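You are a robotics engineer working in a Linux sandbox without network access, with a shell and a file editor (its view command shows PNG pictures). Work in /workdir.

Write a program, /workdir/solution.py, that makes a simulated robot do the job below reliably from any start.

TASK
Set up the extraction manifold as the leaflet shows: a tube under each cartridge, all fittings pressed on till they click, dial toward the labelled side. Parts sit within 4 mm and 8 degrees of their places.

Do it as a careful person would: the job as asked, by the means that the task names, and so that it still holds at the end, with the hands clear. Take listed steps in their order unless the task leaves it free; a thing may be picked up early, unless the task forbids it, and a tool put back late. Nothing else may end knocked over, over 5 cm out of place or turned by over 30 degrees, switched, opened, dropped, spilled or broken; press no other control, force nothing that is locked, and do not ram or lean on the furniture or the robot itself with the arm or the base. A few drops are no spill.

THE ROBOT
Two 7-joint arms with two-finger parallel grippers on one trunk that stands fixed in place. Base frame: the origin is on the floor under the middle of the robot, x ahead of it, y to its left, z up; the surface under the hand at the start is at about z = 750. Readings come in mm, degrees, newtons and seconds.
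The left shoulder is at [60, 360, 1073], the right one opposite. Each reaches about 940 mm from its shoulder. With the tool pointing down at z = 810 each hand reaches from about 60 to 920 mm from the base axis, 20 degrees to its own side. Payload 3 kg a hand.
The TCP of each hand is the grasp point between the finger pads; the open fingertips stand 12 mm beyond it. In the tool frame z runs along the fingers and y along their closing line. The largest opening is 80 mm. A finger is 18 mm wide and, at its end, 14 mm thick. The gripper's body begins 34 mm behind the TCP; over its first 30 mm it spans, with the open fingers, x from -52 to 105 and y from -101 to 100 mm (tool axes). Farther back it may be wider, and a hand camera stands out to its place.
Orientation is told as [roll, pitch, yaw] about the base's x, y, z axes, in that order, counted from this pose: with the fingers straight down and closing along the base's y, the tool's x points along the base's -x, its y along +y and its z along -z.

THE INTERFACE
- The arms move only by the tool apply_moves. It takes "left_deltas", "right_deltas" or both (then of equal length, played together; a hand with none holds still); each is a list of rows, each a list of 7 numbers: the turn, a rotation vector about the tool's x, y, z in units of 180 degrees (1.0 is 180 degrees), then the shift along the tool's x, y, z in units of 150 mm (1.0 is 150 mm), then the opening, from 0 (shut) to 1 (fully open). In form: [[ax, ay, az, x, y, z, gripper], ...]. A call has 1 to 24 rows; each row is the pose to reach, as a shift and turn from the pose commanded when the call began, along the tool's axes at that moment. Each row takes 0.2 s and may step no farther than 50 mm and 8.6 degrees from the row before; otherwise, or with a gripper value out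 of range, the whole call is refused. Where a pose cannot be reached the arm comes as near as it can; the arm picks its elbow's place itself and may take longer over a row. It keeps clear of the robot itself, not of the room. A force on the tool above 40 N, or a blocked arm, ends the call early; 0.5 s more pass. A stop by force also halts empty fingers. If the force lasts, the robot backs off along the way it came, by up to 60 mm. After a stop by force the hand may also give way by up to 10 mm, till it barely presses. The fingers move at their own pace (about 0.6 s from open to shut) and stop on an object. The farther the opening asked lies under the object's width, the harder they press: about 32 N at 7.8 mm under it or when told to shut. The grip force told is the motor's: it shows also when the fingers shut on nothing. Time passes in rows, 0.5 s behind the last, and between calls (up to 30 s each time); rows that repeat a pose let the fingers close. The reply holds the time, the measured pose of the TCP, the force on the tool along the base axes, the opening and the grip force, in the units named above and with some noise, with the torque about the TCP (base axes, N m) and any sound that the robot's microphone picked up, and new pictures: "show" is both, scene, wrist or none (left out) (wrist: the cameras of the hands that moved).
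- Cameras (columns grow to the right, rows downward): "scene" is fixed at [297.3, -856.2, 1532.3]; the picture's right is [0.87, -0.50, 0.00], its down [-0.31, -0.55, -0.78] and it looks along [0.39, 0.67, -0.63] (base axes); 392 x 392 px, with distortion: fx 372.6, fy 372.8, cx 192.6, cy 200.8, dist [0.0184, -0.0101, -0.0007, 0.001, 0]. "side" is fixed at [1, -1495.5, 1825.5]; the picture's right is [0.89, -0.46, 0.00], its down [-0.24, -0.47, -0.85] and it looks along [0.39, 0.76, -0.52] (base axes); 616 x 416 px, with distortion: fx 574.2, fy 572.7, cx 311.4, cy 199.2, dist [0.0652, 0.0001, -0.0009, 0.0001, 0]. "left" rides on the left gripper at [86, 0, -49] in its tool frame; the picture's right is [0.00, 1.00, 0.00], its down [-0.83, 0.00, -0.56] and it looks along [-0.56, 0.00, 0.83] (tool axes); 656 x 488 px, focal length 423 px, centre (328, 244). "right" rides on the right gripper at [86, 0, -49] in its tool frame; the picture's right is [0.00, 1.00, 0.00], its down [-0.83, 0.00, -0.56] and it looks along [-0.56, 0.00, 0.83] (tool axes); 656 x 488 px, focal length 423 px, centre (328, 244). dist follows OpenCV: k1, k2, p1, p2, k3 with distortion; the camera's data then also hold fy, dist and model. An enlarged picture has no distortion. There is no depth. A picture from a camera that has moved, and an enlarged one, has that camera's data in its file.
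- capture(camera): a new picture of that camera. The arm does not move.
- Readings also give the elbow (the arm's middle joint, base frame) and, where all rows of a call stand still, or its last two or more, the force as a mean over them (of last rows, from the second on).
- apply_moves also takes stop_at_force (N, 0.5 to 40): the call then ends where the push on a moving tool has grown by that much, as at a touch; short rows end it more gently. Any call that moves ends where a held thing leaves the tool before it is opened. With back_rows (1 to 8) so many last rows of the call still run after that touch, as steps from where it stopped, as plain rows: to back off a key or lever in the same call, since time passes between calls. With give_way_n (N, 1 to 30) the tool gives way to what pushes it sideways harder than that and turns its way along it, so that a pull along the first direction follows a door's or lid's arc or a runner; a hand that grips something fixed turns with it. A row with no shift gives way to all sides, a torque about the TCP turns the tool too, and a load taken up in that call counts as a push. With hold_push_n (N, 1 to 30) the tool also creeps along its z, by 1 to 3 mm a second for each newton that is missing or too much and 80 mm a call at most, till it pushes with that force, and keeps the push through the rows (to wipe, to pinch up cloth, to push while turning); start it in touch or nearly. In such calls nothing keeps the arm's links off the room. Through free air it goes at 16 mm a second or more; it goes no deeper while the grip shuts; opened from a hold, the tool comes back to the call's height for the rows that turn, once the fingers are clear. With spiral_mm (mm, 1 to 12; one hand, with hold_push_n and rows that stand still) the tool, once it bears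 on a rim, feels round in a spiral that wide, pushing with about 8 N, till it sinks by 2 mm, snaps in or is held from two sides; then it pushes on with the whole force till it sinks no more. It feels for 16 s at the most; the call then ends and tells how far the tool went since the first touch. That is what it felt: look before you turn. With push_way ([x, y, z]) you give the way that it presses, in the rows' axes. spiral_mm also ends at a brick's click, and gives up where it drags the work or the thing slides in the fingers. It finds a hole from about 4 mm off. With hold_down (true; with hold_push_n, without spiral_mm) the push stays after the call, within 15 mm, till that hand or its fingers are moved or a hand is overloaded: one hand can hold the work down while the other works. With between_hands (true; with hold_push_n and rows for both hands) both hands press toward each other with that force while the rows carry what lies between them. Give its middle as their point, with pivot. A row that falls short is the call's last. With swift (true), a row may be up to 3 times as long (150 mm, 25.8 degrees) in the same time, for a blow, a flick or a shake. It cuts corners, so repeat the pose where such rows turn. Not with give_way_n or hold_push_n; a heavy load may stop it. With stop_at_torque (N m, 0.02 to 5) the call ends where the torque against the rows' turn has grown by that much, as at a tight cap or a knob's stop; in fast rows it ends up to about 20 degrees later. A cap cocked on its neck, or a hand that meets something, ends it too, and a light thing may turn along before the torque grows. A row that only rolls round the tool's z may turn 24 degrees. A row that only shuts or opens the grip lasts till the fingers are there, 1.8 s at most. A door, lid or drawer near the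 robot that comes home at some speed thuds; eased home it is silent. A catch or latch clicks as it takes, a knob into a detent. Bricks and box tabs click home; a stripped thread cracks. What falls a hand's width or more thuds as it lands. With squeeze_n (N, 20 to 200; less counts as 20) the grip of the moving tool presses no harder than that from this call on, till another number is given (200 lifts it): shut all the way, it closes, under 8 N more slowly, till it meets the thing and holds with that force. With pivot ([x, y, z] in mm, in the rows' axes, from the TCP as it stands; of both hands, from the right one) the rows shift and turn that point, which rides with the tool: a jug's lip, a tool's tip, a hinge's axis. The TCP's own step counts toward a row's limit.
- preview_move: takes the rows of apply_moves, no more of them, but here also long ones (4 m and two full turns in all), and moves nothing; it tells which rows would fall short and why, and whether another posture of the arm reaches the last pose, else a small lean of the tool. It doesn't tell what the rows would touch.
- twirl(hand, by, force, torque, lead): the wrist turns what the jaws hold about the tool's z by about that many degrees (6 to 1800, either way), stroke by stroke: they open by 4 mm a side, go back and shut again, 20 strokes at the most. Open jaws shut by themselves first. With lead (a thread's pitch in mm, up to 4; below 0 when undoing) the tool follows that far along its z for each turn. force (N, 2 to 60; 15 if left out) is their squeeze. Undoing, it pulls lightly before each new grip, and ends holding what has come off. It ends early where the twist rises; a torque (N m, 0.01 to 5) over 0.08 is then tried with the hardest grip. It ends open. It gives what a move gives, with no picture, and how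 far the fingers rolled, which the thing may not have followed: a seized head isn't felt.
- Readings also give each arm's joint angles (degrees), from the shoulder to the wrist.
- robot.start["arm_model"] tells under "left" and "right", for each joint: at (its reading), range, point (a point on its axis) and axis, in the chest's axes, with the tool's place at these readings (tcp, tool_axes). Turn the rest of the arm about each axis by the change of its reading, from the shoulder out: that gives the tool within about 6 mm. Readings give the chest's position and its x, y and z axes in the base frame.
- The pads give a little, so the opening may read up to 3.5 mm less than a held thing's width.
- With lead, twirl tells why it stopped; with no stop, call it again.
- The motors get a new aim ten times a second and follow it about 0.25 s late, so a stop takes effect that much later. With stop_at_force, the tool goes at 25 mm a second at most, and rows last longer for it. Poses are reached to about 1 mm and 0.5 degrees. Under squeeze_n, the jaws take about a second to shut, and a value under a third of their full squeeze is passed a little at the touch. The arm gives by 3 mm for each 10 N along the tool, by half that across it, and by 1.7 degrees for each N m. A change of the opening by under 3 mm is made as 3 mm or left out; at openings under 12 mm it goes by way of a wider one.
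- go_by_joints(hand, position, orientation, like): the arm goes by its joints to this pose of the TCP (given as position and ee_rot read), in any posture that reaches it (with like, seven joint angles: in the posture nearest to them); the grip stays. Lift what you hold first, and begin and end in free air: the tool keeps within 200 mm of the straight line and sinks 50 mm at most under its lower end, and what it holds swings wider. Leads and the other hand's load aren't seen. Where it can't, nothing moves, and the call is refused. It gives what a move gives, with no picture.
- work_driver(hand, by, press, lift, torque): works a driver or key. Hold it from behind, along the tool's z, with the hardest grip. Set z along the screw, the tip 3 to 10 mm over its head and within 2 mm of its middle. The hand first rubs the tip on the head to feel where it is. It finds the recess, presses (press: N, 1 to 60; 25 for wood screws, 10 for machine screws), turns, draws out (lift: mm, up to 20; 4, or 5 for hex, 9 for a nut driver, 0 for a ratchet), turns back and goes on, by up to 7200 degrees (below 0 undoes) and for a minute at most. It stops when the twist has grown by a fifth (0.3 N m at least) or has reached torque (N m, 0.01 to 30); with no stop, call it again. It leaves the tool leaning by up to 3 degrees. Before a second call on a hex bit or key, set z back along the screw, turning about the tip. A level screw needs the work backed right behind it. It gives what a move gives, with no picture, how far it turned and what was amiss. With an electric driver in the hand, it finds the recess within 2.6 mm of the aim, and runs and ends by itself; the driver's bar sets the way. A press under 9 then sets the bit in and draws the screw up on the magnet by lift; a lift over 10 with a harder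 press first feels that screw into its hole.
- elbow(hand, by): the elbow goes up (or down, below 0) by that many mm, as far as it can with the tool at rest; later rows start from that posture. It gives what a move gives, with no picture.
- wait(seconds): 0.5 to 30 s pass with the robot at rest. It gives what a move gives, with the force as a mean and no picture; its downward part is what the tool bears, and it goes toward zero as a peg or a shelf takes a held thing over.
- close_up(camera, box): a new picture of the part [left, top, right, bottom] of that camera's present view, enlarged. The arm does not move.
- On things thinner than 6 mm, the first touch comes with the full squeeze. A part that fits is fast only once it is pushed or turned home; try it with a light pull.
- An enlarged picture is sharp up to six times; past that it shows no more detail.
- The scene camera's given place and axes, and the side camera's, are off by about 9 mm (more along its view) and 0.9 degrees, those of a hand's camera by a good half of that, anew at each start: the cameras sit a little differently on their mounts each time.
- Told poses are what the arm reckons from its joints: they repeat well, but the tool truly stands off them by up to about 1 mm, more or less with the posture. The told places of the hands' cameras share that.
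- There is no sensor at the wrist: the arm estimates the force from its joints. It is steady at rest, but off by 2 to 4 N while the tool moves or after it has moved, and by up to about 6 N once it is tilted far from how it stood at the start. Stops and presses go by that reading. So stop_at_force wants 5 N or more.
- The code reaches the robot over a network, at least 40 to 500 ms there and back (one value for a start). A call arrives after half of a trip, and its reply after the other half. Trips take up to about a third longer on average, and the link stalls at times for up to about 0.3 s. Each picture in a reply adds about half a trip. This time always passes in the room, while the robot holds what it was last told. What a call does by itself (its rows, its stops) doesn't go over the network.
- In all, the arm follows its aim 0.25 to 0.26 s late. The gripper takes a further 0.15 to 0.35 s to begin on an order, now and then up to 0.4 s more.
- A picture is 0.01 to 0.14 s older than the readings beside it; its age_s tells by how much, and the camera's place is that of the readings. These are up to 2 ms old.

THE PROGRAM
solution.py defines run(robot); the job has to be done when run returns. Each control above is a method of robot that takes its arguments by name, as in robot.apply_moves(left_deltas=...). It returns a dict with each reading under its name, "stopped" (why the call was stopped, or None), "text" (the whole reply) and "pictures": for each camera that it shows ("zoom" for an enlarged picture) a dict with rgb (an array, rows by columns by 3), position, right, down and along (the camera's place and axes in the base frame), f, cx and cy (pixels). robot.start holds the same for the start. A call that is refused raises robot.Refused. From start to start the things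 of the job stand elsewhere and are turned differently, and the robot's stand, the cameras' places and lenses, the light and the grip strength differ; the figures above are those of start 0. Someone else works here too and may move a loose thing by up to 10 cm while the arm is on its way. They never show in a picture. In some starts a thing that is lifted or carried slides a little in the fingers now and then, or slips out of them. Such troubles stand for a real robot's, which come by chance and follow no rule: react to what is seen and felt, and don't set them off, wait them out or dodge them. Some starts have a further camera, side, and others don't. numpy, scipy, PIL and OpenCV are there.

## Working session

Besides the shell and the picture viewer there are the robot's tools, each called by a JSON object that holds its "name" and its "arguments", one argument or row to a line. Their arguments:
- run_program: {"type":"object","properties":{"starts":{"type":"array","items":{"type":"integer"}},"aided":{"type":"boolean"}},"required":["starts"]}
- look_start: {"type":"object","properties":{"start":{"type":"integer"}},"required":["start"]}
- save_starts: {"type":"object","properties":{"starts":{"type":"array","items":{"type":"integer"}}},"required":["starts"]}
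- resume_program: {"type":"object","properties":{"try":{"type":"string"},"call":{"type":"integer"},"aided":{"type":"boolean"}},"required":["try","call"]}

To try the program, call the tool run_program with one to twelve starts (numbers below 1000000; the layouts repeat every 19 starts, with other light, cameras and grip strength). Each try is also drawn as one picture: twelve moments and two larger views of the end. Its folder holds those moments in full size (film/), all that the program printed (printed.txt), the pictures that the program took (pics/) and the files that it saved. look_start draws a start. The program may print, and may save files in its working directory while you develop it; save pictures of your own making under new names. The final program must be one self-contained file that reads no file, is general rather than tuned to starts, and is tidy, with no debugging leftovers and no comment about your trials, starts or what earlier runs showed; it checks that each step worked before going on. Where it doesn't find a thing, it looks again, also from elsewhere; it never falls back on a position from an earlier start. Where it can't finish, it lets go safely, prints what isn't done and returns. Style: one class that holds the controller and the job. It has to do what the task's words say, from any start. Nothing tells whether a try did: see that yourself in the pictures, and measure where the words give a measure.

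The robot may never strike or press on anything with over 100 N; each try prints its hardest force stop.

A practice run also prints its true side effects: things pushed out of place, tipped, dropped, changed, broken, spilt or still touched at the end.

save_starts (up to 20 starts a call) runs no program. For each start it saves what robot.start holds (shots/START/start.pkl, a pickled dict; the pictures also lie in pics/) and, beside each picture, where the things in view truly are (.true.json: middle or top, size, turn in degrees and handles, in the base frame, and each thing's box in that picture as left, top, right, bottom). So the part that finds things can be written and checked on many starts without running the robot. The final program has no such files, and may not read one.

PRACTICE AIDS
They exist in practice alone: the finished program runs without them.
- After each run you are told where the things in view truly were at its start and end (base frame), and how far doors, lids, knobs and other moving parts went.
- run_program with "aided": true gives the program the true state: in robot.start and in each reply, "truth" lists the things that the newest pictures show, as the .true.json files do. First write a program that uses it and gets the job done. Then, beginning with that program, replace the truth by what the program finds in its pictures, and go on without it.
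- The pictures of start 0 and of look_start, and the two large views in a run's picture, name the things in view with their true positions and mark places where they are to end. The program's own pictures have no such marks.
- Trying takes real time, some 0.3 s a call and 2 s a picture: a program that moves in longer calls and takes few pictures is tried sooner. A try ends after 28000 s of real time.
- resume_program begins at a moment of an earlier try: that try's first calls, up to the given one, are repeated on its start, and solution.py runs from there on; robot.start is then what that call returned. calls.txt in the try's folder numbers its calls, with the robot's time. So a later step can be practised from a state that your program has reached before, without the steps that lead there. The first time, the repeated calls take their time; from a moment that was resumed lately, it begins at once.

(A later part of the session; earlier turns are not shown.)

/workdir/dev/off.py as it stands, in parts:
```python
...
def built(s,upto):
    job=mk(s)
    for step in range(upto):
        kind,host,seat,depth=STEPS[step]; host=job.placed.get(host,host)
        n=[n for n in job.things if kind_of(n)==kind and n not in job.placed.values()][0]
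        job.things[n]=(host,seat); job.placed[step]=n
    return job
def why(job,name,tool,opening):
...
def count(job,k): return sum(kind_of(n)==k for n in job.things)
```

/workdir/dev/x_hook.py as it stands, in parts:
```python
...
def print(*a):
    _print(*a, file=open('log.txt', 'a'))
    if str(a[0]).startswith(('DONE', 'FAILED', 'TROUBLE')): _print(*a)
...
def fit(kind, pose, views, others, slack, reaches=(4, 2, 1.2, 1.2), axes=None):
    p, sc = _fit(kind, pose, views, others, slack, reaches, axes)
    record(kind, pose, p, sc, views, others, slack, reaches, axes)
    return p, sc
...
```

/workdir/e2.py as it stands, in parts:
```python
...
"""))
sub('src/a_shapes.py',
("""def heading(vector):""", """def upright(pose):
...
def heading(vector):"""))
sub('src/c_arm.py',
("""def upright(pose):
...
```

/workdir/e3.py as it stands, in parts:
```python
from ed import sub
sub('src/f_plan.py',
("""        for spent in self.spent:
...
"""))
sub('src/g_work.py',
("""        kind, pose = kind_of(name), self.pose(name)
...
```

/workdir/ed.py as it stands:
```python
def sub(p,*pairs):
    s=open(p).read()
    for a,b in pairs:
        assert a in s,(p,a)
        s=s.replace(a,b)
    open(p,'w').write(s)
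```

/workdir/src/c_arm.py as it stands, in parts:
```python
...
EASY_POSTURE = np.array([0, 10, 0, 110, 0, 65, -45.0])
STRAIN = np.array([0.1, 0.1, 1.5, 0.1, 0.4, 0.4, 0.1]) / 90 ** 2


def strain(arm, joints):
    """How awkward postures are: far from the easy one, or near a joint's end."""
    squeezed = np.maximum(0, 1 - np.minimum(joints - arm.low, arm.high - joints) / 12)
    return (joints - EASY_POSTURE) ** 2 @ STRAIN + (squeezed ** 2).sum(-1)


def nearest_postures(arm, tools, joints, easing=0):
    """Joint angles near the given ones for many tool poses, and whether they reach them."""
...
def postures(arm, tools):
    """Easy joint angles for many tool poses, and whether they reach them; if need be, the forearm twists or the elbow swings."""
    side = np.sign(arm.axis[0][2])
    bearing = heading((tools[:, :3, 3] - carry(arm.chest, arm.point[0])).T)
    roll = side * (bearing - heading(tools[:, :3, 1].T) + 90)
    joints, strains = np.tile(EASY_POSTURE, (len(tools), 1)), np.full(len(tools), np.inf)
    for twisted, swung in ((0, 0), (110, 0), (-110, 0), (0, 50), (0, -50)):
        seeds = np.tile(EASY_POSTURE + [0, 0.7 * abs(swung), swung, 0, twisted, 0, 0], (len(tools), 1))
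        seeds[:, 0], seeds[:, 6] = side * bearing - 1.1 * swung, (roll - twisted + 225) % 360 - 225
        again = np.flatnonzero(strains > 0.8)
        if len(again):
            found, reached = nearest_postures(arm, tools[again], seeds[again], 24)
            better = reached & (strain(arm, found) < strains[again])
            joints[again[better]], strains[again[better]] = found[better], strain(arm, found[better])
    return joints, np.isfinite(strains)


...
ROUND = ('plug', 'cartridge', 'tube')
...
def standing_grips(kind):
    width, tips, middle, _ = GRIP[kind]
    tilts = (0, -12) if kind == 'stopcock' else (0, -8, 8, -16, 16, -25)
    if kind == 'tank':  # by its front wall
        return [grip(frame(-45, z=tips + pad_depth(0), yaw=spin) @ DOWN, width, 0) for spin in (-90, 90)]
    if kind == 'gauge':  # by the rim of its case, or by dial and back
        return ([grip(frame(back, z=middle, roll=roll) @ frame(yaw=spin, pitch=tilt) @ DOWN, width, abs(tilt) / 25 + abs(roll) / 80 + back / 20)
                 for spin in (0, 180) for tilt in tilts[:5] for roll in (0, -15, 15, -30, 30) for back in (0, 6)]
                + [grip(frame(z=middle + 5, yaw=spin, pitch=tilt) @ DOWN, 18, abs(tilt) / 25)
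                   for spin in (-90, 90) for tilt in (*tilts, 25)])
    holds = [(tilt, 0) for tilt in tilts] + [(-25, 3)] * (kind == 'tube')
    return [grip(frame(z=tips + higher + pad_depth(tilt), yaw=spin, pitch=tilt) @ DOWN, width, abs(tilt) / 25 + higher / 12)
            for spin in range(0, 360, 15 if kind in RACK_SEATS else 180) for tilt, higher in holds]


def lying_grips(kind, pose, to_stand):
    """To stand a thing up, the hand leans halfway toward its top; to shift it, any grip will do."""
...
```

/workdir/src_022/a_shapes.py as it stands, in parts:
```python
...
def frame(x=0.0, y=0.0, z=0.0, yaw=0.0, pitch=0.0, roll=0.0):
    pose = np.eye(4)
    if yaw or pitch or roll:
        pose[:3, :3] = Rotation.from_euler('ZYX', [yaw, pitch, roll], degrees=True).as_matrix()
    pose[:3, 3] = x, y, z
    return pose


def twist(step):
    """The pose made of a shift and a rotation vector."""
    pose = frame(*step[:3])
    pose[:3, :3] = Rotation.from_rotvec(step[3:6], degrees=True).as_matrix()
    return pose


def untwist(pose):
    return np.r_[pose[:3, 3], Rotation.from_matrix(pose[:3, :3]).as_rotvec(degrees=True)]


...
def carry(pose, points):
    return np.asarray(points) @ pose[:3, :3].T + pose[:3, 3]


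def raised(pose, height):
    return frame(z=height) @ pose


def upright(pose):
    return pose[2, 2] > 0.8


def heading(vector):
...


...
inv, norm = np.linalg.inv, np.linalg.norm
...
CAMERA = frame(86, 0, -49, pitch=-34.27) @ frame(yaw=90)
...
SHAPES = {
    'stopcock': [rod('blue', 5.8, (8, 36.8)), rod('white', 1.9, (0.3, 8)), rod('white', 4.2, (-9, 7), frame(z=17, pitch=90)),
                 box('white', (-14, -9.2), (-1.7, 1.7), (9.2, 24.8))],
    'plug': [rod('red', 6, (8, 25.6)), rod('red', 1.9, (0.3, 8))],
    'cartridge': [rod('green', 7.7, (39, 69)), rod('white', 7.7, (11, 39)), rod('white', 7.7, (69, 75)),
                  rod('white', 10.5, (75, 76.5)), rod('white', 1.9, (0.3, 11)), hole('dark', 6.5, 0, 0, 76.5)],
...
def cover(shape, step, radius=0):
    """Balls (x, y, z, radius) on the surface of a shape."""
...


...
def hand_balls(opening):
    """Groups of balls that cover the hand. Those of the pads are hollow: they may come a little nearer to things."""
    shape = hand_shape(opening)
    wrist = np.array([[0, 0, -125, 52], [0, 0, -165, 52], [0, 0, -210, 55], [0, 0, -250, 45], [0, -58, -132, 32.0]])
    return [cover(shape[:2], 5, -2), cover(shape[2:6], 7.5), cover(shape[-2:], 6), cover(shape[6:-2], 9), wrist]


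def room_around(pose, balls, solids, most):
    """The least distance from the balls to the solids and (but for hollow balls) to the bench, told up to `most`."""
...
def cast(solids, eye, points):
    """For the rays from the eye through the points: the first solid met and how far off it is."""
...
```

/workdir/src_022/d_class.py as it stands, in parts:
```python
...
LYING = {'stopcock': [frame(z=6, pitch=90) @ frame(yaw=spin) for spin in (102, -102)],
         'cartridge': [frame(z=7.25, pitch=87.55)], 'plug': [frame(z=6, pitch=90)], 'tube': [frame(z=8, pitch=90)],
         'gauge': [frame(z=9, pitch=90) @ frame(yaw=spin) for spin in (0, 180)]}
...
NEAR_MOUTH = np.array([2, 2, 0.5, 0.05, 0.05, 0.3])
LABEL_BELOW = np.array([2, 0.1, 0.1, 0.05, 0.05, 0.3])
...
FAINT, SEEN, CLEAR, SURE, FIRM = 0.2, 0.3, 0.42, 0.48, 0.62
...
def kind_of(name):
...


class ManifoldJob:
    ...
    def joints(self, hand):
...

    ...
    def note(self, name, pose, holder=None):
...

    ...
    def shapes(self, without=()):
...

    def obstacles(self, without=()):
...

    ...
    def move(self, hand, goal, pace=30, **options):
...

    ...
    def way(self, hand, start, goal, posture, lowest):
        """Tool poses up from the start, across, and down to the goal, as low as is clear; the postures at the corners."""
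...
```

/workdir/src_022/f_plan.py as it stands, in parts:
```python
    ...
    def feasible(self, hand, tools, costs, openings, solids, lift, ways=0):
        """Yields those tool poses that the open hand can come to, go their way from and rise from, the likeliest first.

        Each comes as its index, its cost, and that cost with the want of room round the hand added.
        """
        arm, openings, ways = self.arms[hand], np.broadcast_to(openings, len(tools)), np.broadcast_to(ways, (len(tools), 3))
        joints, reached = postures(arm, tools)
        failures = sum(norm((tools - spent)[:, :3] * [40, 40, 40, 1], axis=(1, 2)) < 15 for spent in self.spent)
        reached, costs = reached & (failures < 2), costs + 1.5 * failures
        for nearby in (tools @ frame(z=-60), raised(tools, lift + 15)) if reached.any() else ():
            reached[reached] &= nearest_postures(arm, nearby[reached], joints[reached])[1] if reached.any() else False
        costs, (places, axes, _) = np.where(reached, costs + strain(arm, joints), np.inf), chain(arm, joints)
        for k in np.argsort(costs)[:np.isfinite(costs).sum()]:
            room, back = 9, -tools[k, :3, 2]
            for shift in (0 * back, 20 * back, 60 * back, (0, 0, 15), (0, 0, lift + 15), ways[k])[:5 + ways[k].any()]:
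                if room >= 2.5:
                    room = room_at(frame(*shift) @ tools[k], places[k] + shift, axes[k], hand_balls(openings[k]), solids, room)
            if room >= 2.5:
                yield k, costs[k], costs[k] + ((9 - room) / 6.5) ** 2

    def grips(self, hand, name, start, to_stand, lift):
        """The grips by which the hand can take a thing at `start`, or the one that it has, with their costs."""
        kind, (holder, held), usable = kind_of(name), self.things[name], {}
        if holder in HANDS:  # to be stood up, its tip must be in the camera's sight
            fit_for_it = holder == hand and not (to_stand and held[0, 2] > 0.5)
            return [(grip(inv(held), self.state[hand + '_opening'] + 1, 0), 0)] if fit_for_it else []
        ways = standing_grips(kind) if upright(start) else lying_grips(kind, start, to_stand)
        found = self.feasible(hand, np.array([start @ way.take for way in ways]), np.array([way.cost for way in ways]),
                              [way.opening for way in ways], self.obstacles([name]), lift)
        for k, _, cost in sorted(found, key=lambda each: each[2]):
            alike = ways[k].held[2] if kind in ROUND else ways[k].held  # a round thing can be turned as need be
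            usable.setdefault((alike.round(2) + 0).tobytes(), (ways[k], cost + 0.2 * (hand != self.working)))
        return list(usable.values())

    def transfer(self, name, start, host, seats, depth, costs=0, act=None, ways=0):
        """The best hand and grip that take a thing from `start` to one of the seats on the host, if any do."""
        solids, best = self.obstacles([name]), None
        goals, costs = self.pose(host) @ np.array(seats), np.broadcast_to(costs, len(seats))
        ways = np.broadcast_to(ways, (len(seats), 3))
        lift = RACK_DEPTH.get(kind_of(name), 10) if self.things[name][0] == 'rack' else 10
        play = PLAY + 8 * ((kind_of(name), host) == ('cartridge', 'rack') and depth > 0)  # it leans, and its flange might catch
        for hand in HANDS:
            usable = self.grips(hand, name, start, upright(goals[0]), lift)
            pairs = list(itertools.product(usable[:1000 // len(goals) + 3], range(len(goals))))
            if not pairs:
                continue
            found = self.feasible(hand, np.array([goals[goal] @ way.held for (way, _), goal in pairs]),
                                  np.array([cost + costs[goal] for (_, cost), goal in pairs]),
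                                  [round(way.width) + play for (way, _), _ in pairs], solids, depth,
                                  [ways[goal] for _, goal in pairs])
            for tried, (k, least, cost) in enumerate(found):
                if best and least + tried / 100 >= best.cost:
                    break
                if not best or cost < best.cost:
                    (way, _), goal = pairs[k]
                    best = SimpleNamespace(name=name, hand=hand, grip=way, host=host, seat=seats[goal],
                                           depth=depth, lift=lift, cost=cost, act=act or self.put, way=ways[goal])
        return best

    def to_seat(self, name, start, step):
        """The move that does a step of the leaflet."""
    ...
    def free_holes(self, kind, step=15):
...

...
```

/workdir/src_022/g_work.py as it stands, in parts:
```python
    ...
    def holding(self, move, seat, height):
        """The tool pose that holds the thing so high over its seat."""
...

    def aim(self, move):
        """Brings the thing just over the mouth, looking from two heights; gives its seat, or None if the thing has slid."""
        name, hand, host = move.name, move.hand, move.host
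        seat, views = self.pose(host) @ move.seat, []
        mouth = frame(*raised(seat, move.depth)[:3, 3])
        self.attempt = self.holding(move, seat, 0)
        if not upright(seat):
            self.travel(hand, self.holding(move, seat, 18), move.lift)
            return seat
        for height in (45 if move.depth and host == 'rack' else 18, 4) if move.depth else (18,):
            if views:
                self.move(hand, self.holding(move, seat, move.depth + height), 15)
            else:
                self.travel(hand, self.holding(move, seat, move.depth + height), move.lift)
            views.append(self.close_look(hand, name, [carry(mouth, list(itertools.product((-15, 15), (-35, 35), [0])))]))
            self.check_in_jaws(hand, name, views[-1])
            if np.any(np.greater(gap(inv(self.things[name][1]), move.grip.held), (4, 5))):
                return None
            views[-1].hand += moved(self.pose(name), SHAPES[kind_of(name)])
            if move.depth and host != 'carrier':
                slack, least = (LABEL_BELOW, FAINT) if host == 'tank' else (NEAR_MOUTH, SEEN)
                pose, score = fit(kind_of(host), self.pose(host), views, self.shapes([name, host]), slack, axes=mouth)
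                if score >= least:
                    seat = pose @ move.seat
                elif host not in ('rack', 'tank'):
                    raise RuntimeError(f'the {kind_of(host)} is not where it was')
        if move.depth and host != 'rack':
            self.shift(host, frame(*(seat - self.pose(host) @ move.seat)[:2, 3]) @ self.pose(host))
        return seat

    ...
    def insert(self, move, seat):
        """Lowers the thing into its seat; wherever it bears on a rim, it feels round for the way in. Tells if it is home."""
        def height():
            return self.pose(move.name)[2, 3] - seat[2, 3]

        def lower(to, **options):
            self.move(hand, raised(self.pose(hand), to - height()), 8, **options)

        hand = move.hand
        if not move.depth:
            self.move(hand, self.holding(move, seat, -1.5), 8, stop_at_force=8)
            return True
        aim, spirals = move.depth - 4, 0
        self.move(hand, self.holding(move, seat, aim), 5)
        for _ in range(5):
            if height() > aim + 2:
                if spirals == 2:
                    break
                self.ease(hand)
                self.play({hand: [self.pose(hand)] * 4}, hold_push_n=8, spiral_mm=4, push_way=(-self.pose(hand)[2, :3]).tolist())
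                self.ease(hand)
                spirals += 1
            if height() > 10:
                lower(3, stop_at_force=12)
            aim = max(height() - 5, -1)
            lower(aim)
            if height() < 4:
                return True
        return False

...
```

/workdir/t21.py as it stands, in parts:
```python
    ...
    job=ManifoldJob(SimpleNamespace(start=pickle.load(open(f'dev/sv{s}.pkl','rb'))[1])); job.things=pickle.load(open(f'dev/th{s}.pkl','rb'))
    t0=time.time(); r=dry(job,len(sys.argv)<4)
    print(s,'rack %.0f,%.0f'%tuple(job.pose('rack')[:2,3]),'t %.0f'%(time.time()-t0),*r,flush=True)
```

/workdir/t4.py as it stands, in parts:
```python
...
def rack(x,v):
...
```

View /workdir/start0/pics/000_side.png

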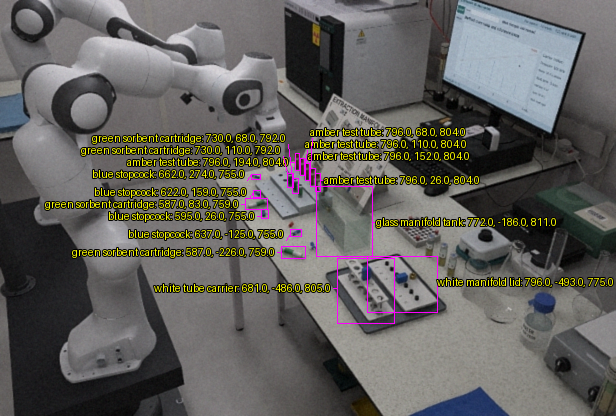

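```bash
cd /workdir; export OMP_NUM_THREADS=1; cat > e7.py <<'E'
from ed import sub
sub('src/c_arm.py',("""            better = reached & (strain(arm, found) < strains[again])
            joints[again[better]], strains[again[better]] = found[better], strain(arm, found[better])
    return joints, np.isfinite(strains)
""","""            cost = np.where(reached, strain(arm, found), OUT_OF_REACH)
            better = cost < strains[again]
            joints[again[better]], strains[again[better]] = found[better], cost[better]
    return joints, strains < OUT_OF_REACH
"""),("""STRAIN = np.array([0.1, 0.1, 1.5, 0.1, 0.4, 0.4, 0.1]) / 90 ** 2
""","""STRAIN = np.array([0.1, 0.1, 1.5, 0.1, 0.4, 0.4, 0.1]) / 90 ** 2
OUT_OF_REACH = 100  # more strain than any posture has
"""))
sub('src/a_shapes.py',("cover(shape[-2:], 6), cover(shape[6:-2], 9)","cover(shape[-2:], 6, 4), cover(shape[6:-2], 9)"))
sub('src/c_arm.py',("abs(tilt) / 25 + abs(roll) / 80 + back / 20","abs(tilt) / 25 + abs(roll) / 30 + back / 20"))
sub('src/g_work.py',("self.move(hand, self.holding(move, seat, -1.5), 8, stop_at_force=8)","self.move(hand, self.holding(move, seat, 0.7), 8, stop_at_force=8)"),
("""                slack, least = (LABEL_BELOW, FAINT) if host == 'tank' else (NEAR_MOUTH, SEEN)
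                pose, score = fit(kind_of(host), self.pose(host), views, self.shapes([name, host]), slack, axes=mouth)
                if score >= least:
                    seat = pose @ move.seat
                elif host not in ('rack', 'tank'):
""","""                slack, least = (LABEL_BELOW, FAINT) if host == 'tank' else (NEAR_MOUTH, SEEN)
                pose, score = fit(kind_of(host), self.pose(host), views, self.shapes([name, host]), slack, axes=mouth)
                if score >= least:
                    seat = pose @ move.seat
                elif 0 < score < {'tank': 0, 'rack': FAINT / 2}.get(host, SEEN):
"""))
sub('src/f_plan.py',("""        ways = standing_grips(kind) if upright(start) else lying_grips(kind, start, to_stand)
        found = self.feasible(hand, np.array([start @ way.take for way in ways]), np.array([way.cost for way in ways]),
                              [way.opening for way in ways], self.obstacles([name]), lift)
        for k, _, cost in sorted(found, key=lambda each: each[2]):
            alike = ways[k].held[2] if kind in ROUND else ways[k].held  # a round thing can be turned as need be
            usable.setdefault((alike.round(2) + 0).tobytes(), (ways[k], cost + 0.2 * (hand != self.working)))
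""","""        ways = standing_grips(kind) if upright(start) else lying_grips(kind, start, to_stand)
        solids, body = self.obstacles([name]), cover(SHAPES[kind], 6, -1)
        found = self.feasible(hand, np.array([start @ way.take for way in ways]), np.array([way.cost for way in ways]),
                              [way.opening for way in ways], solids, lift)
        for k, _, cost in sorted(found, key=lambda each: each[2]):
            swing = untwist(ways[k].take @ inv(ways[k].held))  # as the jaws shut
            if norm(swing) < 1 or all(room_around(start @ twist(swing * share), body, solids, 2) > 1.5 for share in (0.5, 1)):
                alike = ways[k].held[2] if kind in ROUND else ways[k].held  # a round thing can be turned as need be
                usable.setdefault((alike.round(2) + 0).tobytes(), (ways[k], cost + 0.2 * (hand != self.working)))
"""),
("""                if not best or cost < best.cost:
                    (way, _), goal = pairs[k]
""","""                (way, _), goal = pairs[k]
                eye = (raised(goals[goal] @ way.held, depth + 4) @ CAMERA)[:3, 3]
                watched = carry(goals[goal], [(0, 0, depth + height) for height in (4, 14, 24)])
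                cost += 2 * np.mean(cast(solids, eye, watched)[1] < norm(watched - eye, axis=1) - 8)
                if not best or cost < best.cost:
"""),
("        for nearby in (tools @ frame(z=-60), raised(tools, lift + 15)) if reached.any() else ():\n            reached[reached] &= nearest_postures(arm, nearby[reached], joints[reached])[1] if reached.any() else False\n",
 "        for nearby in (tools @ frame(z=-60), raised(tools, lift + 45 * (lift < 50))):\n            if reached.any():\n                reached[reached] = nearest_postures(arm, nearby[reached], joints[reached])[1]\n"))
E
python e7.py; grep -n "lift + 45" src/f_plan.py; cat t11.py; cat t87.py; cat t66.py; cat lg.sh; cat vv.py
```

```text
13:        for nearby in (tools @ frame(z=-60), raised(tools, lift + 45 * (lift < 50))):
exec(open('/workdir/dev/off.py').read())
for s in map(int,sys.argv[1:]):
    job,V=load(s,"RECAL" in os.environ)
    t0=time.time(); job.find_all(V); t=time.time()-t0
    sc={n:fit(kind_of(n),job.pose(n),V,job.shapes([n]),UPRIGHT*0+.01,(1.5,))[1] for n in job.things}
    out=[]
    for tr in truth(s):
        k,c=KN[tr['name']]
        P=[job.pose(n) for n in job.things if kind_of(n)==k]
        if not P: out.append('NO '+k); continue
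        p=min(P,key=lambda p:norm(carry(p,c)-tr['centre'])); e=carry(p,c)-tr['centre']
        if norm(e)>2.2: out.append('%s %.1f,%.1f,%.1f'%(k[:3],*e))
    print(s,'t%.0f'%t,{k:count(job,k) for k in NEEDED if count(job,k)!=NEEDED[k]},' '.join('%s:%.2f'%(n,x) for n,x in sc.items() if x<0.45),'|',' '.join(out),flush=True)
    pickle.dump(job.things,open(f'dev/th{s}.pkl','wb'))
exec(open('/workdir/dev/off.py').read())
job,V=resurvey(sys.argv[1]); job.find_all(V)
sheet([np.ascontiguousarray(draw(job,V[int(k)])) for k in sys.argv[2:]],2)
exec(open('/workdir/dev/off.py').read())
# jumps of things between consecutive plan states, other than the moved one
for d in sorted(glob.glob('runs/'+sys.argv[1]+'*')):
    log=open(d+'/log.txt').read().split('\n'); tr=[(int(l.split()[4]),l) for l in log if l.startswith('TROUBLE')]
    S=[pickle.load(open(f,'rb')) for f in sorted(glob.glob(d+'/state*.pkl'))]
    def marks(st):
        j=ManifoldJob.__new__(ManifoldJob); vars(j).update(st); out=[]
        for n in j.things:
            if j.base(n) in j.things and j.things[j.base(n)][0] not in HANDS: out.append((n,(j.pose(n)@SHAPES[kind_of(n)][0][2])[:3,3],j.pose(n)))
        return out
    for c,l in tr:
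        a=[s for s in S if s[0]<c]; b=[s for s in S if s[0]>c]
        if not a or not b: continue
        A,B=marks(a[-1][1]),marks(b[0][1])
        f=lambda X,Y:['%s(%.0f,%.0f,%.0f h%.0f)'%(n,*p,heading(P[:3,2]) if not upright(P) else heading(P[:3,0])) for n,p,P in X if min([norm(p-q) for m,q,_ in Y if kind_of(m)==kind_of(n)]+[999])>6]
        print(d[-3:],l[8:60],'|',*f(A,B)[:4],'->',*f(B,A)[:4])
#!/bin/bash
# lg.sh run from to : log lines between two call numbers
awk -v a=$2 -v b=$3 '{ if (match($0,/#[0-9]+/)) n=substr($0,RSTART+1,RLENGTH-1)+0; else if ($1=="MOVE") n=$3+0; if (n>=a && n<=b) print }' /workdir/runs/$1/log.txt | sed -e "s/; the commanded pose now lies on the row's line, as far along as the tool got//; s/{'swift': True}/sw/; s/'stop_at_force': /F/; s/ (right hand)//; s/ (left hand)//; s/, 'push_way': \[[^]]*\]//; s/  */ /g; s/ apply//; s/'stops so far': '[^']*',\? \?//; s/ {}//" | grep -v '^TEXT' | cut -c1-${W:-170}
exec(open('/workdir/dev/off.py').read())
ims=[]
for a in sys.argv[1:]:
    if not a.rstrip('r').isdigit(): run=a; continue
    v=getv(run,int(a.rstrip('r'))); im=np.ascontiguousarray(v.rgb[::-1,::-1]) if a.endswith('r') else over(v)
    cv2.putText(im,run[-7:]+' '+a,(5,18),0,0.6,(255,0,255),2); ims.append(cv2.resize(im,(656,488) if len(sys.argv)<8 else (480,357),interpolation=cv2.INTER_AREA))
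sheet(ims,2 if len(ims)<5 else 3)
```

```bash
cd /workdir; export OMP_NUM_THREADS=1; sed -i 's/raised(tools, lift + 45 \* (lift < 50))/raised(tools, lift + 15)/' src/f_plan.py; (python t21.py 0 1 2 3 4 5 6 7 8 9 > o1.txt 2>&1 &  python t21.py 10 11 12 13 14 15 16 17 18 > o2.txt 2>&1; wait); cut -c1-330 o1.txt o2.txt
```

```text
0 rack 662,-16 t 55 39 tu5 L -60/0>-60/-0 @-12,-41 3.1 PUSH pl -11,-43 | tu5 L -60/-0>-60/-0 @-6,-90 -1.0 PUSH pl -37,-21 | ta R 86/-0>86/-0 @83,-189 0.3 DRAW 26 | tu3 R 30/-25>-79/-25 5.4 | ga1 R -176/15r16>-86/15r16 @134,2 13.6 | ga1 R 88/8r-15>-152/8r-15 @134,2 4.4 | FAIL no plug can be reached  -71.3 -129.9    5.4 lean  89.9
1 rack 662,-115 t 44 37 tu5 R 45/-25>-45/-25 @139,-40 21.2 PUSH st -42,-11 | tu5 R -45/-25>-45/-25 @103,-57 14.2 PUSH st -42,0 | st5 R -160/40>-120/41 @-69,64 6.0 | ta R 90/0>90/0 @97,-197 0.1 DRAW 10 | ga1 R -90/-0>30/-0 @134,2 1.3 | ga1 R 120/8>-0/8 0.8
2 rack 560,-16 t 30 34 tu5 R 45/-16>15/-16 @19,-287 7.3 PUSH pl -23,40 | st2 L 59/20>-1/20 @-80,112 4.4 | ca3 R 75/-8>-15/-8 @7,-233 0.6 PUSH pl -42,0 | ga1 R -0/8>-1/8 0.8
3 rack 564,35 t 42 32 ga1 L -90/-0>-60/0 @134,2 1.2 | ga1 R 30/8>1/8 0.9
4 rack 462,-16 t 31 32 st3 L -15/-20>135/-20 @-64,-119 4.4 | ca3 R 135/0>75/-0 @32,251 2.1 PUSH ca -61,0 | ga1 R -4/15r-16>-4/15r-16 1.4
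5 rack 513,84 t 33 36 tu5 L -45/-0>-15/0 @38,-86 6.2 PUSH pl -42,11 | ca3 R 135/-0>-15/0 @1,-61 0.1 PUSH pl -38,-22 | ca5 L 56/20>-104/19 @-67,7 5.3 | ga1 L -2/8r-15>-6/8r-15 3.2
6 rack 512,-17 t 32 33 tu5 L -60/0>-60/-0 @27,-88 1.8 PUSH pl -42,0 | ca3 R 45/-0>105/-0 @-11,-85 -1.3 PUSH pl -43,0 | FAIL no plug can be reached  -79.4  -89.1    6.0 lean  90.1 to    5.8  | ga1 R -0/8>-4/8 0.8
7 rack 611,-65 t 28 30 ga1 R -0/8>0/8 0.8
8 rack 663,-66 t 43 34 ta R 90/0>90/0 @92,-197 0.1 DRAW 16 | ga1 R -90/8>120/8 @134,2 2.8 | ga1 R -150/8>-0/8 1.7
9 rack 562,-116 t 32 34 tu5 R 75/0>105/-0 @39,-58 5.7 PUSH st -31,-31 | ca3 R 45/0>75/-0 @-45,53 3.9 PUSH st -41,11 | ga1 R -2/7r-15>-5/8r-15 2.8
10 rack 562,-66 t 50 43 tu5 R -135/8>75/8 @135,-36 18.0 PUSH ca -42,0 | tu5 R 75/8>75/8 @97,-36 12.7 PUSH ca -42,0 | tu5 R 75/8>75/8 @59,-36 8.8 PUSH ca -42,0 | tu5 R 75/8>15/8 @6,-199 5.5 PUSH st -13,47 | ca3 R 45/-0>-15/0 @4,-55 5.5 PUSH st -44,0 | ca3 R -15/0>105/-0 @-35,-59 3.5 PUSH st -44,0 | ca3 L -45/0>-45/-0 @108,293 11.
11 rack 513,34 t 30 32 tu5 L -60/0>-30/-0 @47,-85 3.7 PUSH st -42,0 | FAIL no plug can be reached -116.2 -219.6    5.6 lean  89.8 to  -10.2  | ga1 R -2/8r-15>-3/8r-15 2.3
12 rack 462,83 t 36 36 tu5 L -60/0>-30/-0 @86,-33 11.5 PUSH st -40,-23 | tu5 L -45/-0>180/-0 @46,-201 5.0 PUSH st -44,25 | ca3 R 135/-0>15/-0 @-4,-258 -1.2 PUSH pl -46,0 | FAIL no plug can be reached  -75.9 -249.0    6.1 lean  90.2 to  -44.8  | ga1 L -4/15r-15>-7/15r-16 1.6
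13 rack 563,-16 t 32 36 ca3 L -45/-0>-45/-0 @80,244 12.6 PUSH pl -41,11 | ca3 L -45/-0>-45/-0 @41,248 5.6 PUSH pl -36,21 | ca3 L -45/-0>-45/-0 @10,273 -0.3 PUSH pl -41,11 | ca3 L -45/-0>-45/-0 @-29,276 -1.4 PUSH pl -30,30 | FAIL no plug can be reached  -74.9  299.9    6.2 lean  90.3 to    1.2  | ga1 R -0/8>2/8 0.9
14 rack 663,36 t 73 42 tu5 L -60/-16>-60/-16 @137,-35 19.8 PUSH ca -42,0 | tu5 L -60/-16>-30/-16 @99,-35 13.2 PUSH ca -42,0 | tu5 L -30/-16>-30/-16 @61,-35 8.1 PUSH ca -42,0 | ta R 88/-0>88/-0 @73,-206 0.3 DRAW 38 | ga1 L 0/-16>-90/-16 @134,2 5.4 | ga1 L -90/0r15>-120/0r15 @134,2 4.2 | ca3 L -45/-0>-45/-0 @-27,264 2.1 PUSH ca -2
15 rack 512,84 t 25 30 ga1 L -2/8r-15>-8/8r-15 2.4
16 rack 512,-65 t 31 33 tu5 R 90/0>90/-0 @120,-34 16.6 PUSH st -41,-11 | ga1 R -4/15r-16>-4/15r-16 1.6
17 rack 613,-66 t 42 31 ga1 L 179/0r15>-90/0r15 @134,2 2.2 | ga1 R 90/16>-2/16 1.2
18 rack 661,-16 t 50 38 ta R 91/0>91/0 @87,-208 0.1 DRAW 25 | tu3 R 30/-25>-74/-25 5.2 | ga1 R -91/16>-150/16 @134,2 4.6 | ca3 R 60/-16>-0/-16 @-16,-230 -0.5 PUSH pl -40,23 | ga1 R -58/8r15>3/8r15 2.9
```

```bash
cd /workdir; export OMP_NUM_THREADS=1; cat > t88.py <<'E'
exec(open('/workdir/dev/off.py').read())
for s in (0,6,11,12,13):
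    job=built(s,12); n='plug 1'; rack=job.pose('rack')
    p=rack@frame(-80,-100,0,5)@LYING['plug'][0]; job.note(n,p)
    for w in lying_grips('plug',p,True)[:2]:
        print(s,'take',why(job,n,p@w.take,w.opening))
        for seat in job.free_holes('plug',360)[:2]:
            for sp in (0,15,30,-15,-30,180): 
                t=rack@seat@frame(yaw=sp)@w.held
                if s==0 and abs(heading(t[:3,2]))>90 or 0: print('     ',seat[1,3],why(job,n,t,22))
E
python t88.py | head -40
```

```text
0 take 5/51 l0 r1 g3:tank 3.1 g4:tank -51.3 g4:lid -48.4 g4:carrier 2.1 g4:tube 1 -7.4 g4:tube 2 -1.6 g4:stopcock 1 -41.0 g4:stopcock 2 -13.8
      0.0 180/-39 l0 r0 g2:rack -5.0 g2:gauge 1 -1.1 g2:bench 0.3 g3:tank -1.0 g3:lid -1.0 g3:cartridge 1 -1.0 g3:cartridge 2 -1.0 g4:gauge 1 -5.0
      42.0 180/-39 l0 r0 g2:rack -5.0 g2:bench 0.3 g3:cartridge 1 -1.0 g3:cartridge 2 -1.0 g3:cartridge 3 -1.0 g4:cartridge 1 -0.9
0 take 5/52 l0 r0 g3:tank 1.9 g3:bench 3.9 g4:tank -48.7 g4:lid -44.9 g4:carrier -2.2 g4:tube 1 -11.4 g4:tube 2 -0.9 g4:stopcock 1 -41.5 g4:stopcock 2 -13.7
      0.0 180/-38 l0 r0 g2:rack -5.0 g2:gauge 1 -1.2 g2:bench 3.0 g3:tank -1.0 g3:lid -1.0 g3:cartridge 1 -1.0 g3:cartridge 2 -1.0 g4:gauge 1 -1.6
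      42.0 180/-38 l0 r0 g2:rack -5.0 g2:cartridge 1 1.0 g2:bench 3.0 g3:cartridge 1 -1.0 g3:cartridge 2 -1.0 g3:cartridge 3 -1.0 g4:cartridge 1 -1.4
6 take 5/51 l1 r1 g4:tank -30.5 g4:lid -32.6 g4:tube 1 2.1 g4:stopcock 1 -8.9
6 take 5/52 l1 r1 g3:bench 3.8 g4:tank -30.1 g4:lid -31.2 g4:tube 1 -0.6 g4:stopcock 1 -9.0
11 take 5/51 l1 r1 g3:tank 1.0 g4:tank -43.8 g4:lid -48.4 g4:carrier 0.6 g4:tube 1 -7.8 g4:stopcock 1 -30.8 g4:stopcock 2 -2.8
11 take 5/52 l1 r1 g3:tank -1.0 g3:bench 3.8 g4:tank -41.1 g4:lid -44.9 g4:carrier -3.4 g4:tube 1 -11.4 g4:tube 2 3.5 g4:stopcock 1 -30.3 g4:stopcock 2 -2.4
12 take 5/51 l1 r1 g4:tank -45.3 g4:lid -46.4 g4:tube 1 -3.2 g4:stopcock 1 -24.4 g4:stopcock 2 3.1
12 take 5/52 l1 r1 g3:bench 3.8 g4:tank -44.7 g4:lid -43.5 g4:carrier 1.4 g4:tube 1 -2.9 g4:stopcock 1 -24.6 g4:stopcock 2 3.2
13 take 5/51 l1 r1 g4:tank -26.9 g4:lid -30.3 g4:tube 1 -0.1 g4:stopcock 1 -10.8
13 take 5/52 l1 r1 g3:bench 3.9 g4:tank -25.8 g4:lid -29.3 g4:tube 1 -0.2 g4:stopcock 1 -10.5
```

```bash
cd /workdir; export OMP_NUM_THREADS=1; sed -i 's/cover(shape\[-2:\], 6, 4)/cover(shape[-2:], 6)/' src/a_shapes.py; sed -i "s/r=dry(job,len(sys.argv)<4)/r=dry(job,len(sys.argv)<3)/; s/(job.pose(n)@SHAPES/(job.pose(n)@SHAPES/" t21.py; (python t21.py 0 1 2 3 4 5 6 7 8 9 > o1.txt 2>&1 &  python t21.py 10 11 12 13 14 15 16 17 18 > o2.txt 2>&1; wait); cat o1.txt o2.txt | python -c "
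import sys
for l in sys.stdin:
    p=l.strip().split(' | '); h=p[0].split()
    print(*h[:6], 'push',l.count('PUSH'), *[x[x.index('ga1'):] for x in p if 'ga1' in x], *[x for x in p if 'FAIL' in x],sep=' ')
"
```

```text
0 rack 662,-16 t 55 38 push 0 ga1 R -176/15r16>-86/15r16 @134,2 13.6 ga1 R 88/8r-15>-152/8r-15 @134,2 3.9 ga1 R -150/8>-4/8 1.6
1 rack 662,-115 t 41 36 push 2 ga1 R -90/-0>30/-0 @134,2 1.3 ga1 R 120/8>-0/8 0.8
2 rack 560,-16 t 26 31 push 0 ga1 R -0/8>-1/8 0.8
3 rack 564,35 t 42 32 push 0 ga1 L -90/-0>-60/0 @134,2 1.2 ga1 R 30/8>1/8 0.9
4 rack 462,-16 t 32 32 push 1 ga1 R -4/15r-16>-4/15r-16 1.4
5 rack 513,84 t 27 32 push 0 ga1 L -2/8r-15>-6/8r-15 3.2
6 rack 512,-17 t 26 30 push 0 ga1 R -0/8>-4/8 0.8
7 rack 611,-65 t 22 29 push 0 ga1 R -0/8>0/8 0.8
8 rack 663,-66 t 41 34 push 0 ga1 R -90/8>120/8 @134,2 2.8 ga1 R -150/8>-0/8 1.7
9 rack 562,-116 t 31 34 push 2 ga1 R -2/7r-15>-5/8r-15 2.8
10 rack 562,-66 t 47 40 push 6 ga1 R -3/8r-15>6/8r-15 2.2
11 rack 513,34 t 33 34 push 1 ga1 R -2/8r-15>-3/8r-15 2.3
12 rack 462,83 t 35 36 push 2 ga1 L -4/15r-15>-7/15r-16 1.6
13 rack 563,-16 t 30 33 push 0 ga1 R -0/8>2/8 0.9
14 rack 663,36 t 78 42 push 4 ga1 L 0/-16>-90/-16 @134,2 5.4 ga1 L -90/0r15>-120/0r15 @134,2 4.2 ga1 R -118/8r15>0/8r15 3.3
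15 rack 512,84 t 26 30 push 0 ga1 L -2/8r-15>-8/8r-15 2.4
16 rack 512,-65 t 31 33 push 1 ga1 R -4/15r-16>-4/15r-16 1.6
17 rack 613,-66 t 41 31 push 0 ga1 R -1/-0r-15>90/-0r-15 @134,2 1.7 ga1 R 90/16>-2/16 0.8
18 rack 661,-16 t 45 36 push 0 ga1 R -91/16>-150/16 @134,2 4.6 ga1 R -58/8r15>3/8r15 2.9
```

```bash
cd /workdir; export OMP_NUM_THREADS=1; grep -n "TROUBLE\|MOVE.*cartridge" runs/022_start121/log.txt | cut -c1-170 | head -30; grep "TROUBLE" runs/022_start113/log.txt | cut -c1-150; ls runs/022_start121/survey* runs/022_start113/survey*; ls runs/*/survey*.pkl | wc -l
```

```text
33:TROUBLE step 0 call 38 the stopcock was missed
477:MOVE call 417 t707 step 13: cartridge 1 right 135/-0>59/1 to stopcock 3 [ 0.  0. 29.] cost 0.1 
494:MOVE call 431 t731 step 14: cartridge 2 right 90/-0>76/0 to stopcock 1 [ 0.  0. 29.] cost 0.1 
510:MOVE call 444 t754 step 15: cartridge 5 left -169/52>-90/-36 to rack [68. 42.  4.] cost 1.7 
517:MOVE call 449 t765 step 15: cartridge 5 left 14/40>-0/-48 to rack [68. 42.  4.] cost 1.7 
523:MOVE call 453 t774 step 15: cartridge 5 left -166/52>-90/-36 to rack [68. 42.  4.] cost 1.4 
529:MOVE call 457 t783 step 15: cartridge 5 left 14/40>-0/-48 to rack [68. 42.  4.] cost 1.7 
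535:MOVE call 461 t792 step 15: cartridge 5 left -165/52>-90/-36 to rack [68. 42.  4.] cost 1.4 
541:MOVE call 465 t802 step 15: cartridge 5 left 14/40>-0/-48 to rack [68. 42.  4.] cost 1.7 
547:MOVE call 469 t811 step 15: cartridge 5 left -165/52>-90/-36 to rack [68. 42.  4.] cost 1.4 
553:MOVE call 473 t820 step 15: cartridge 5 left 14/40>-0/-48 to rack [68. 42.  4.] cost 1.7 
559:MOVE call 477 t829 step 15: cartridge 5 left -166/51>-90/-37 to rack [68. 42.  4.] cost 1.4 
565:MOVE call 481 t838 step 15: cartridge 5 left 14/40>-0/-48 to rack [68. 42.  4.] cost 1.7 
571:MOVE call 485 t848 step 15: cartridge 5 left -165/51>-90/-37 to rack [68. 42.  4.] cost 1.4 
577:MOVE call 489 t857 step 15: cartridge 5 left 14/40>-0/-48 to rack [68. 42.  4.] cost 1.7 
583:MOVE call 493 t866 step 15: cartridge 5 left -166/51>-90/-37 to rack [68. 42.  4.] cost 1.4 
589:MOVE call 497 t875 step 15: cartridge 5 left 14/40>-0/-48 to rack [68. 42.  4.] cost 1.7 
595:MOVE call 501 t884 step 15: cartridge 5 left -165/51>-90/-37 to rack [68. 42.  4.] cost 1.3 
601:MOVE call 505 t893 step 15: cartridge 5 left 14/40>-15/-47 to rack [68. 42.  4.] cost 1.7 
629:MOVE call 524 t925 step 15: cartridge 5 right 15/-0>74/0 to stopcock 2 [ 0.  0. 29.] cost 0.3 
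639:TROUBLE step 15 call 532 the hand met something on its way to the cartridge
650:MOVE call 548 t966 step 15: cartridge 5 right 155/9r19>89/16 to stopcock 2 [ 0.  0. 29.] cost 1.8 
654:TROUBLE step 15 call 550 the cartridge is not where it should be
662:MOVE call 564 t994 step 15: cartridge 5 right 135/0>74/0 to stopcock 2 [ 0.  0. 29.] cost 0.2 
668:TROUBLE step 15 call 569 the hand met something on its way to the cartridge
679:MOVE call 585 t1029 step 15: cartridge 5 right 151/-0>74/0 to stopcock 2 [ 0.  0. 29.] cost 0.2 
688:TROUBLE step 15 call 592 the hand met something on its way to the cartridge
699:MOVE call 608 t1065 step 15: cartridge 5 right 118/11r9>74/0 to stopcock 2 [ 0.  0. 29.] cost 0.9 
703:TROUBLE step 15 call 610 the cartridge is not where it should be
TROUBLE step 0 call 47 the cartridge is not where it should be
TROUBLE step 6 call 224 the left arm was stopped on its way: stopped in row 6 (left hand): the held thing left the tool; the commanded
TROUBLE step 9 call 313 the stopcock is not where it should be
TROUBLE step 10 call 376 the stopcock is not where it should be
TROUBLE step 11 call 442 the left arm was stopped on its way: stopped (left hand): the held thing left the tool; the commanded pose is 
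TROUBLE step 11 call 459 no stopcock is to be seen
runs/022_start113/survey0063.pkl
runs/022_start113/survey0238.pkl
runs/022_start113/survey0328.pkl
runs/022_start113/survey0389.pkl
runs/022_start113/survey0458.pkl
runs/022_start121/survey0054.pkl
runs/022_start121/survey0545.pkl
runs/022_start121/survey0563.pkl
runs/022_start121/survey0584.pkl
runs/022_start121/survey0605.pkl
129
```

```bash
cd /workdir; export OMP_NUM_THREADS=1; W=150 ./lg.sh 022_start121 444 452;  W=150 ./lg.sh 022_start121 505 524 | grep -v "^ #"; ls runs/022_start121/v4[45]*.jpg; python vv.py 022_start121 448 452 508 448r
```

```text
MOVE call 444 t754 step 15: cartridge 5 left -169/52>-90/-36 to rack [68. 42. 4.] cost 1.7 
 #445 t758 r n16 sw p[ 329. -518.8 1098.6] F[1.1 0.6 3.1] o37.6 g0 
 #446 t760 l n1 sw p[ 332.3 479.8 1130.6] F[-1.4 -1. -1.4] o25.8 g0 
 joints [ 45.8 -4. 7.2 124.2 -63.4 52.7 -77.6] asked [ 49.3 -3.9 3.6 124.1 -63.4 52.9 -77.6]
 #447 t762 l go_by n0 p[ 487. -41.3 1130.7] F[-1.4 -2. 1.1] o25.8 g0 
 #448 t765 l n9 sw p[486.9 -41.1 805.9] F[-0.9 -2.4 1.8] o25.8 g0 
 fit v449 cartridge 0.63 d[-105.8 -22.7 -0.4] r[ 0.7 0.2 -177.1]
MOVE call 449 t765 step 15: cartridge 5 left 14/40>-0/-48 to rack [68. 42. 4.] cost 1.7 
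 #450 t768 l n9 sw p[ 488.5 -40.7 1130.7] F[-0.5 -2. 1.6] o25.8 g0 
 joints [ 23.1 42. 6.7 49.4 24.6 117.1 49.4] asked [ 23.1 42.1 6.6 49.3 24.8 117.2 49.4]
 #451 t772 l go_by n0 p[ 580.8 -18.8 1131.2] F[-1.8 1.1 -1.1] o25.8 g0 
 #452 t774 l n8 sw p[578.9 -17.8 815.3] F[-2.7 0. 0.4] o25.8 g0 
 fit v453 cartridge 0.76 d[104. 26.6 0.3] r[ -0.5 -0.1 180. ]
MOVE call 505 t893 step 15: cartridge 5 left 14/40>-15/-47 to rack [68. 42. 4.] cost 1.7 
 joints [ 22.7 41.9 7.3 49.5 24.3 117.1 49.5] asked [ 23.1 42.3 6.6 48.7 24.9 117.6 49.6]
 fit v509 cartridge 0.71 d[-0.3 0.2 -0.1] r[ 0. -0.1 0.1]
 joints [ 86. 22. -57.1 111.8 7.7 10.9 16.6] asked [ 87. 22.8 -58.2 111.7 9.7 10.8 15.2]
 fit v516 cartridge 0.48 d[-0.3 0.3 0.4] r[ 0.2 -0.1 -0.3]
 fit v516 cartridge 0.54 d[-3.3 1.5 2.4] r[ 0.5 -1.3 -0.8]
 fit v516 cartridge 0.46 d[-0.2 -0.1 -0.1] r[-0.1 -0.1 0.1]
 fit v516 rack 0.41 d[ 1.1 -0.3 0.1] r[ 0. -0. -0.]
 fit v518 cartridge 0.55 d[-0.6 0.1 0.5] r[-0.1 0.1 0.1]
 fit v518 cartridge 0.58 d[-1.8 0.3 2.7] r[-0.4 -0.5 0.3]
 fit v518 cartridge 0.53 d[-0.7 0.2 -0.1] r[0.1 0.5 0. ]
 fit v518 rack 0.41 d[1.1 0. 0. ] r[ 0. 0. -0.]
 fit v524 cartridge 0.74 d[ 0.4 0.3 -1. ] r[ 0. -0.1 0. ]
MOVE call 524 t925 step 15: cartridge 5 right 15/-0>74/0 to stopcock 2 [ 0. 0. 29.] cost 0.3 
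runs/022_start121/v440.jpg
runs/022_start121/v444.jpg
runs/022_start121/v449.jpg
runs/022_start121/v453.jpg
runs/022_start121/v457.jpgTraceback (most recent call last):
  File "/workdir/vv.py", line 5, in <module>
    v=getv(run,int(a.rstrip('r'))); im=np.ascontiguousarray(v.rgb[::-1,::-1]) if a.endswith('r') else over(v)
  File "<string>", line 47, in getv
FileNotFoundError: [Errno 2] No such file or directory: '/workdir/runs/022_start121/v448.pkl'
```

View /workdir/v.png

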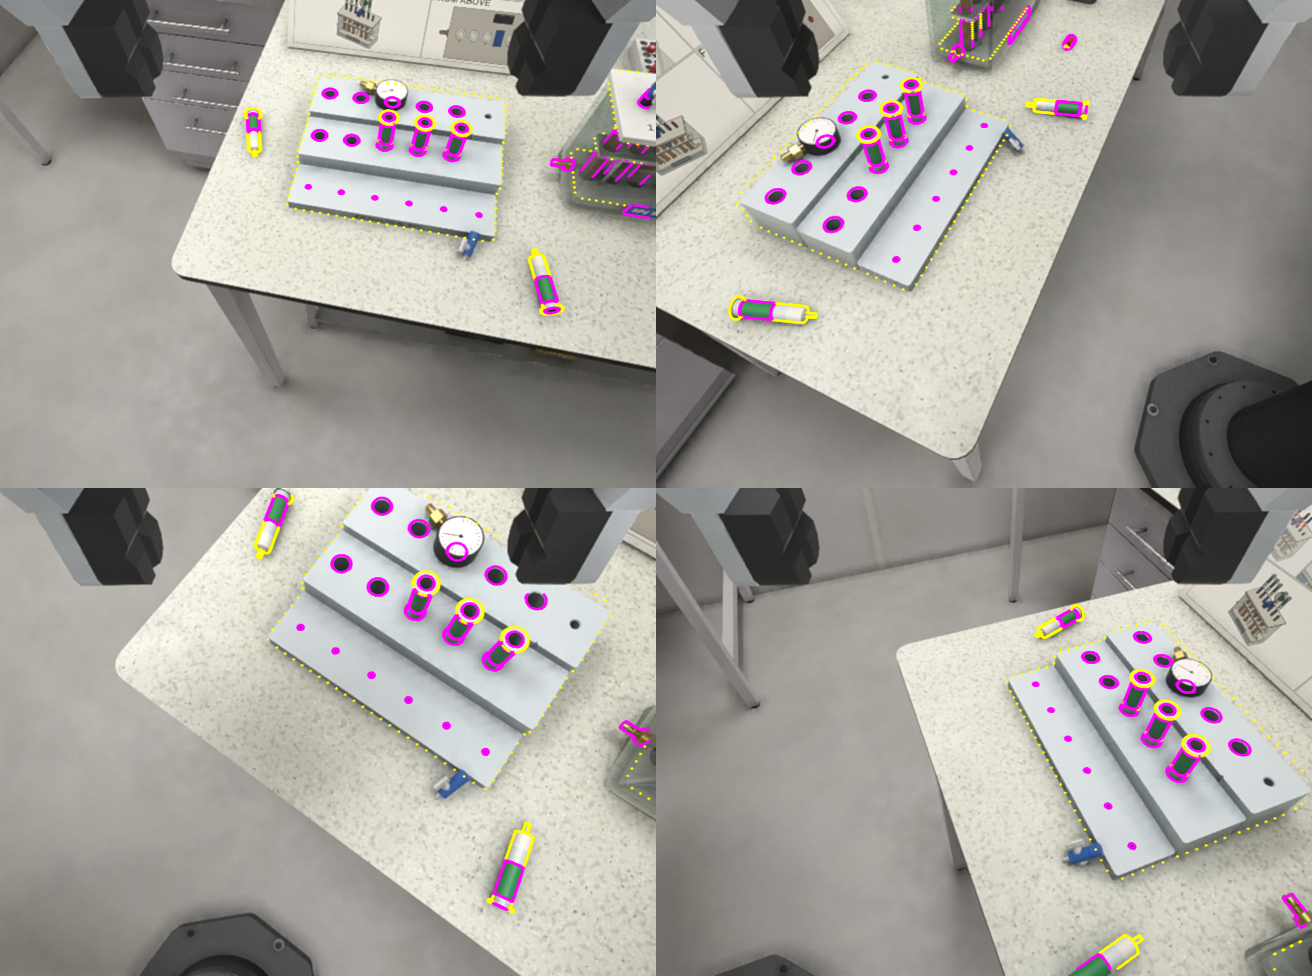

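```bash
cd /workdir; export OMP_NUM_THREADS=1; python vv.py 022_start121 449 453 509 516
```

```text
(no output)
```

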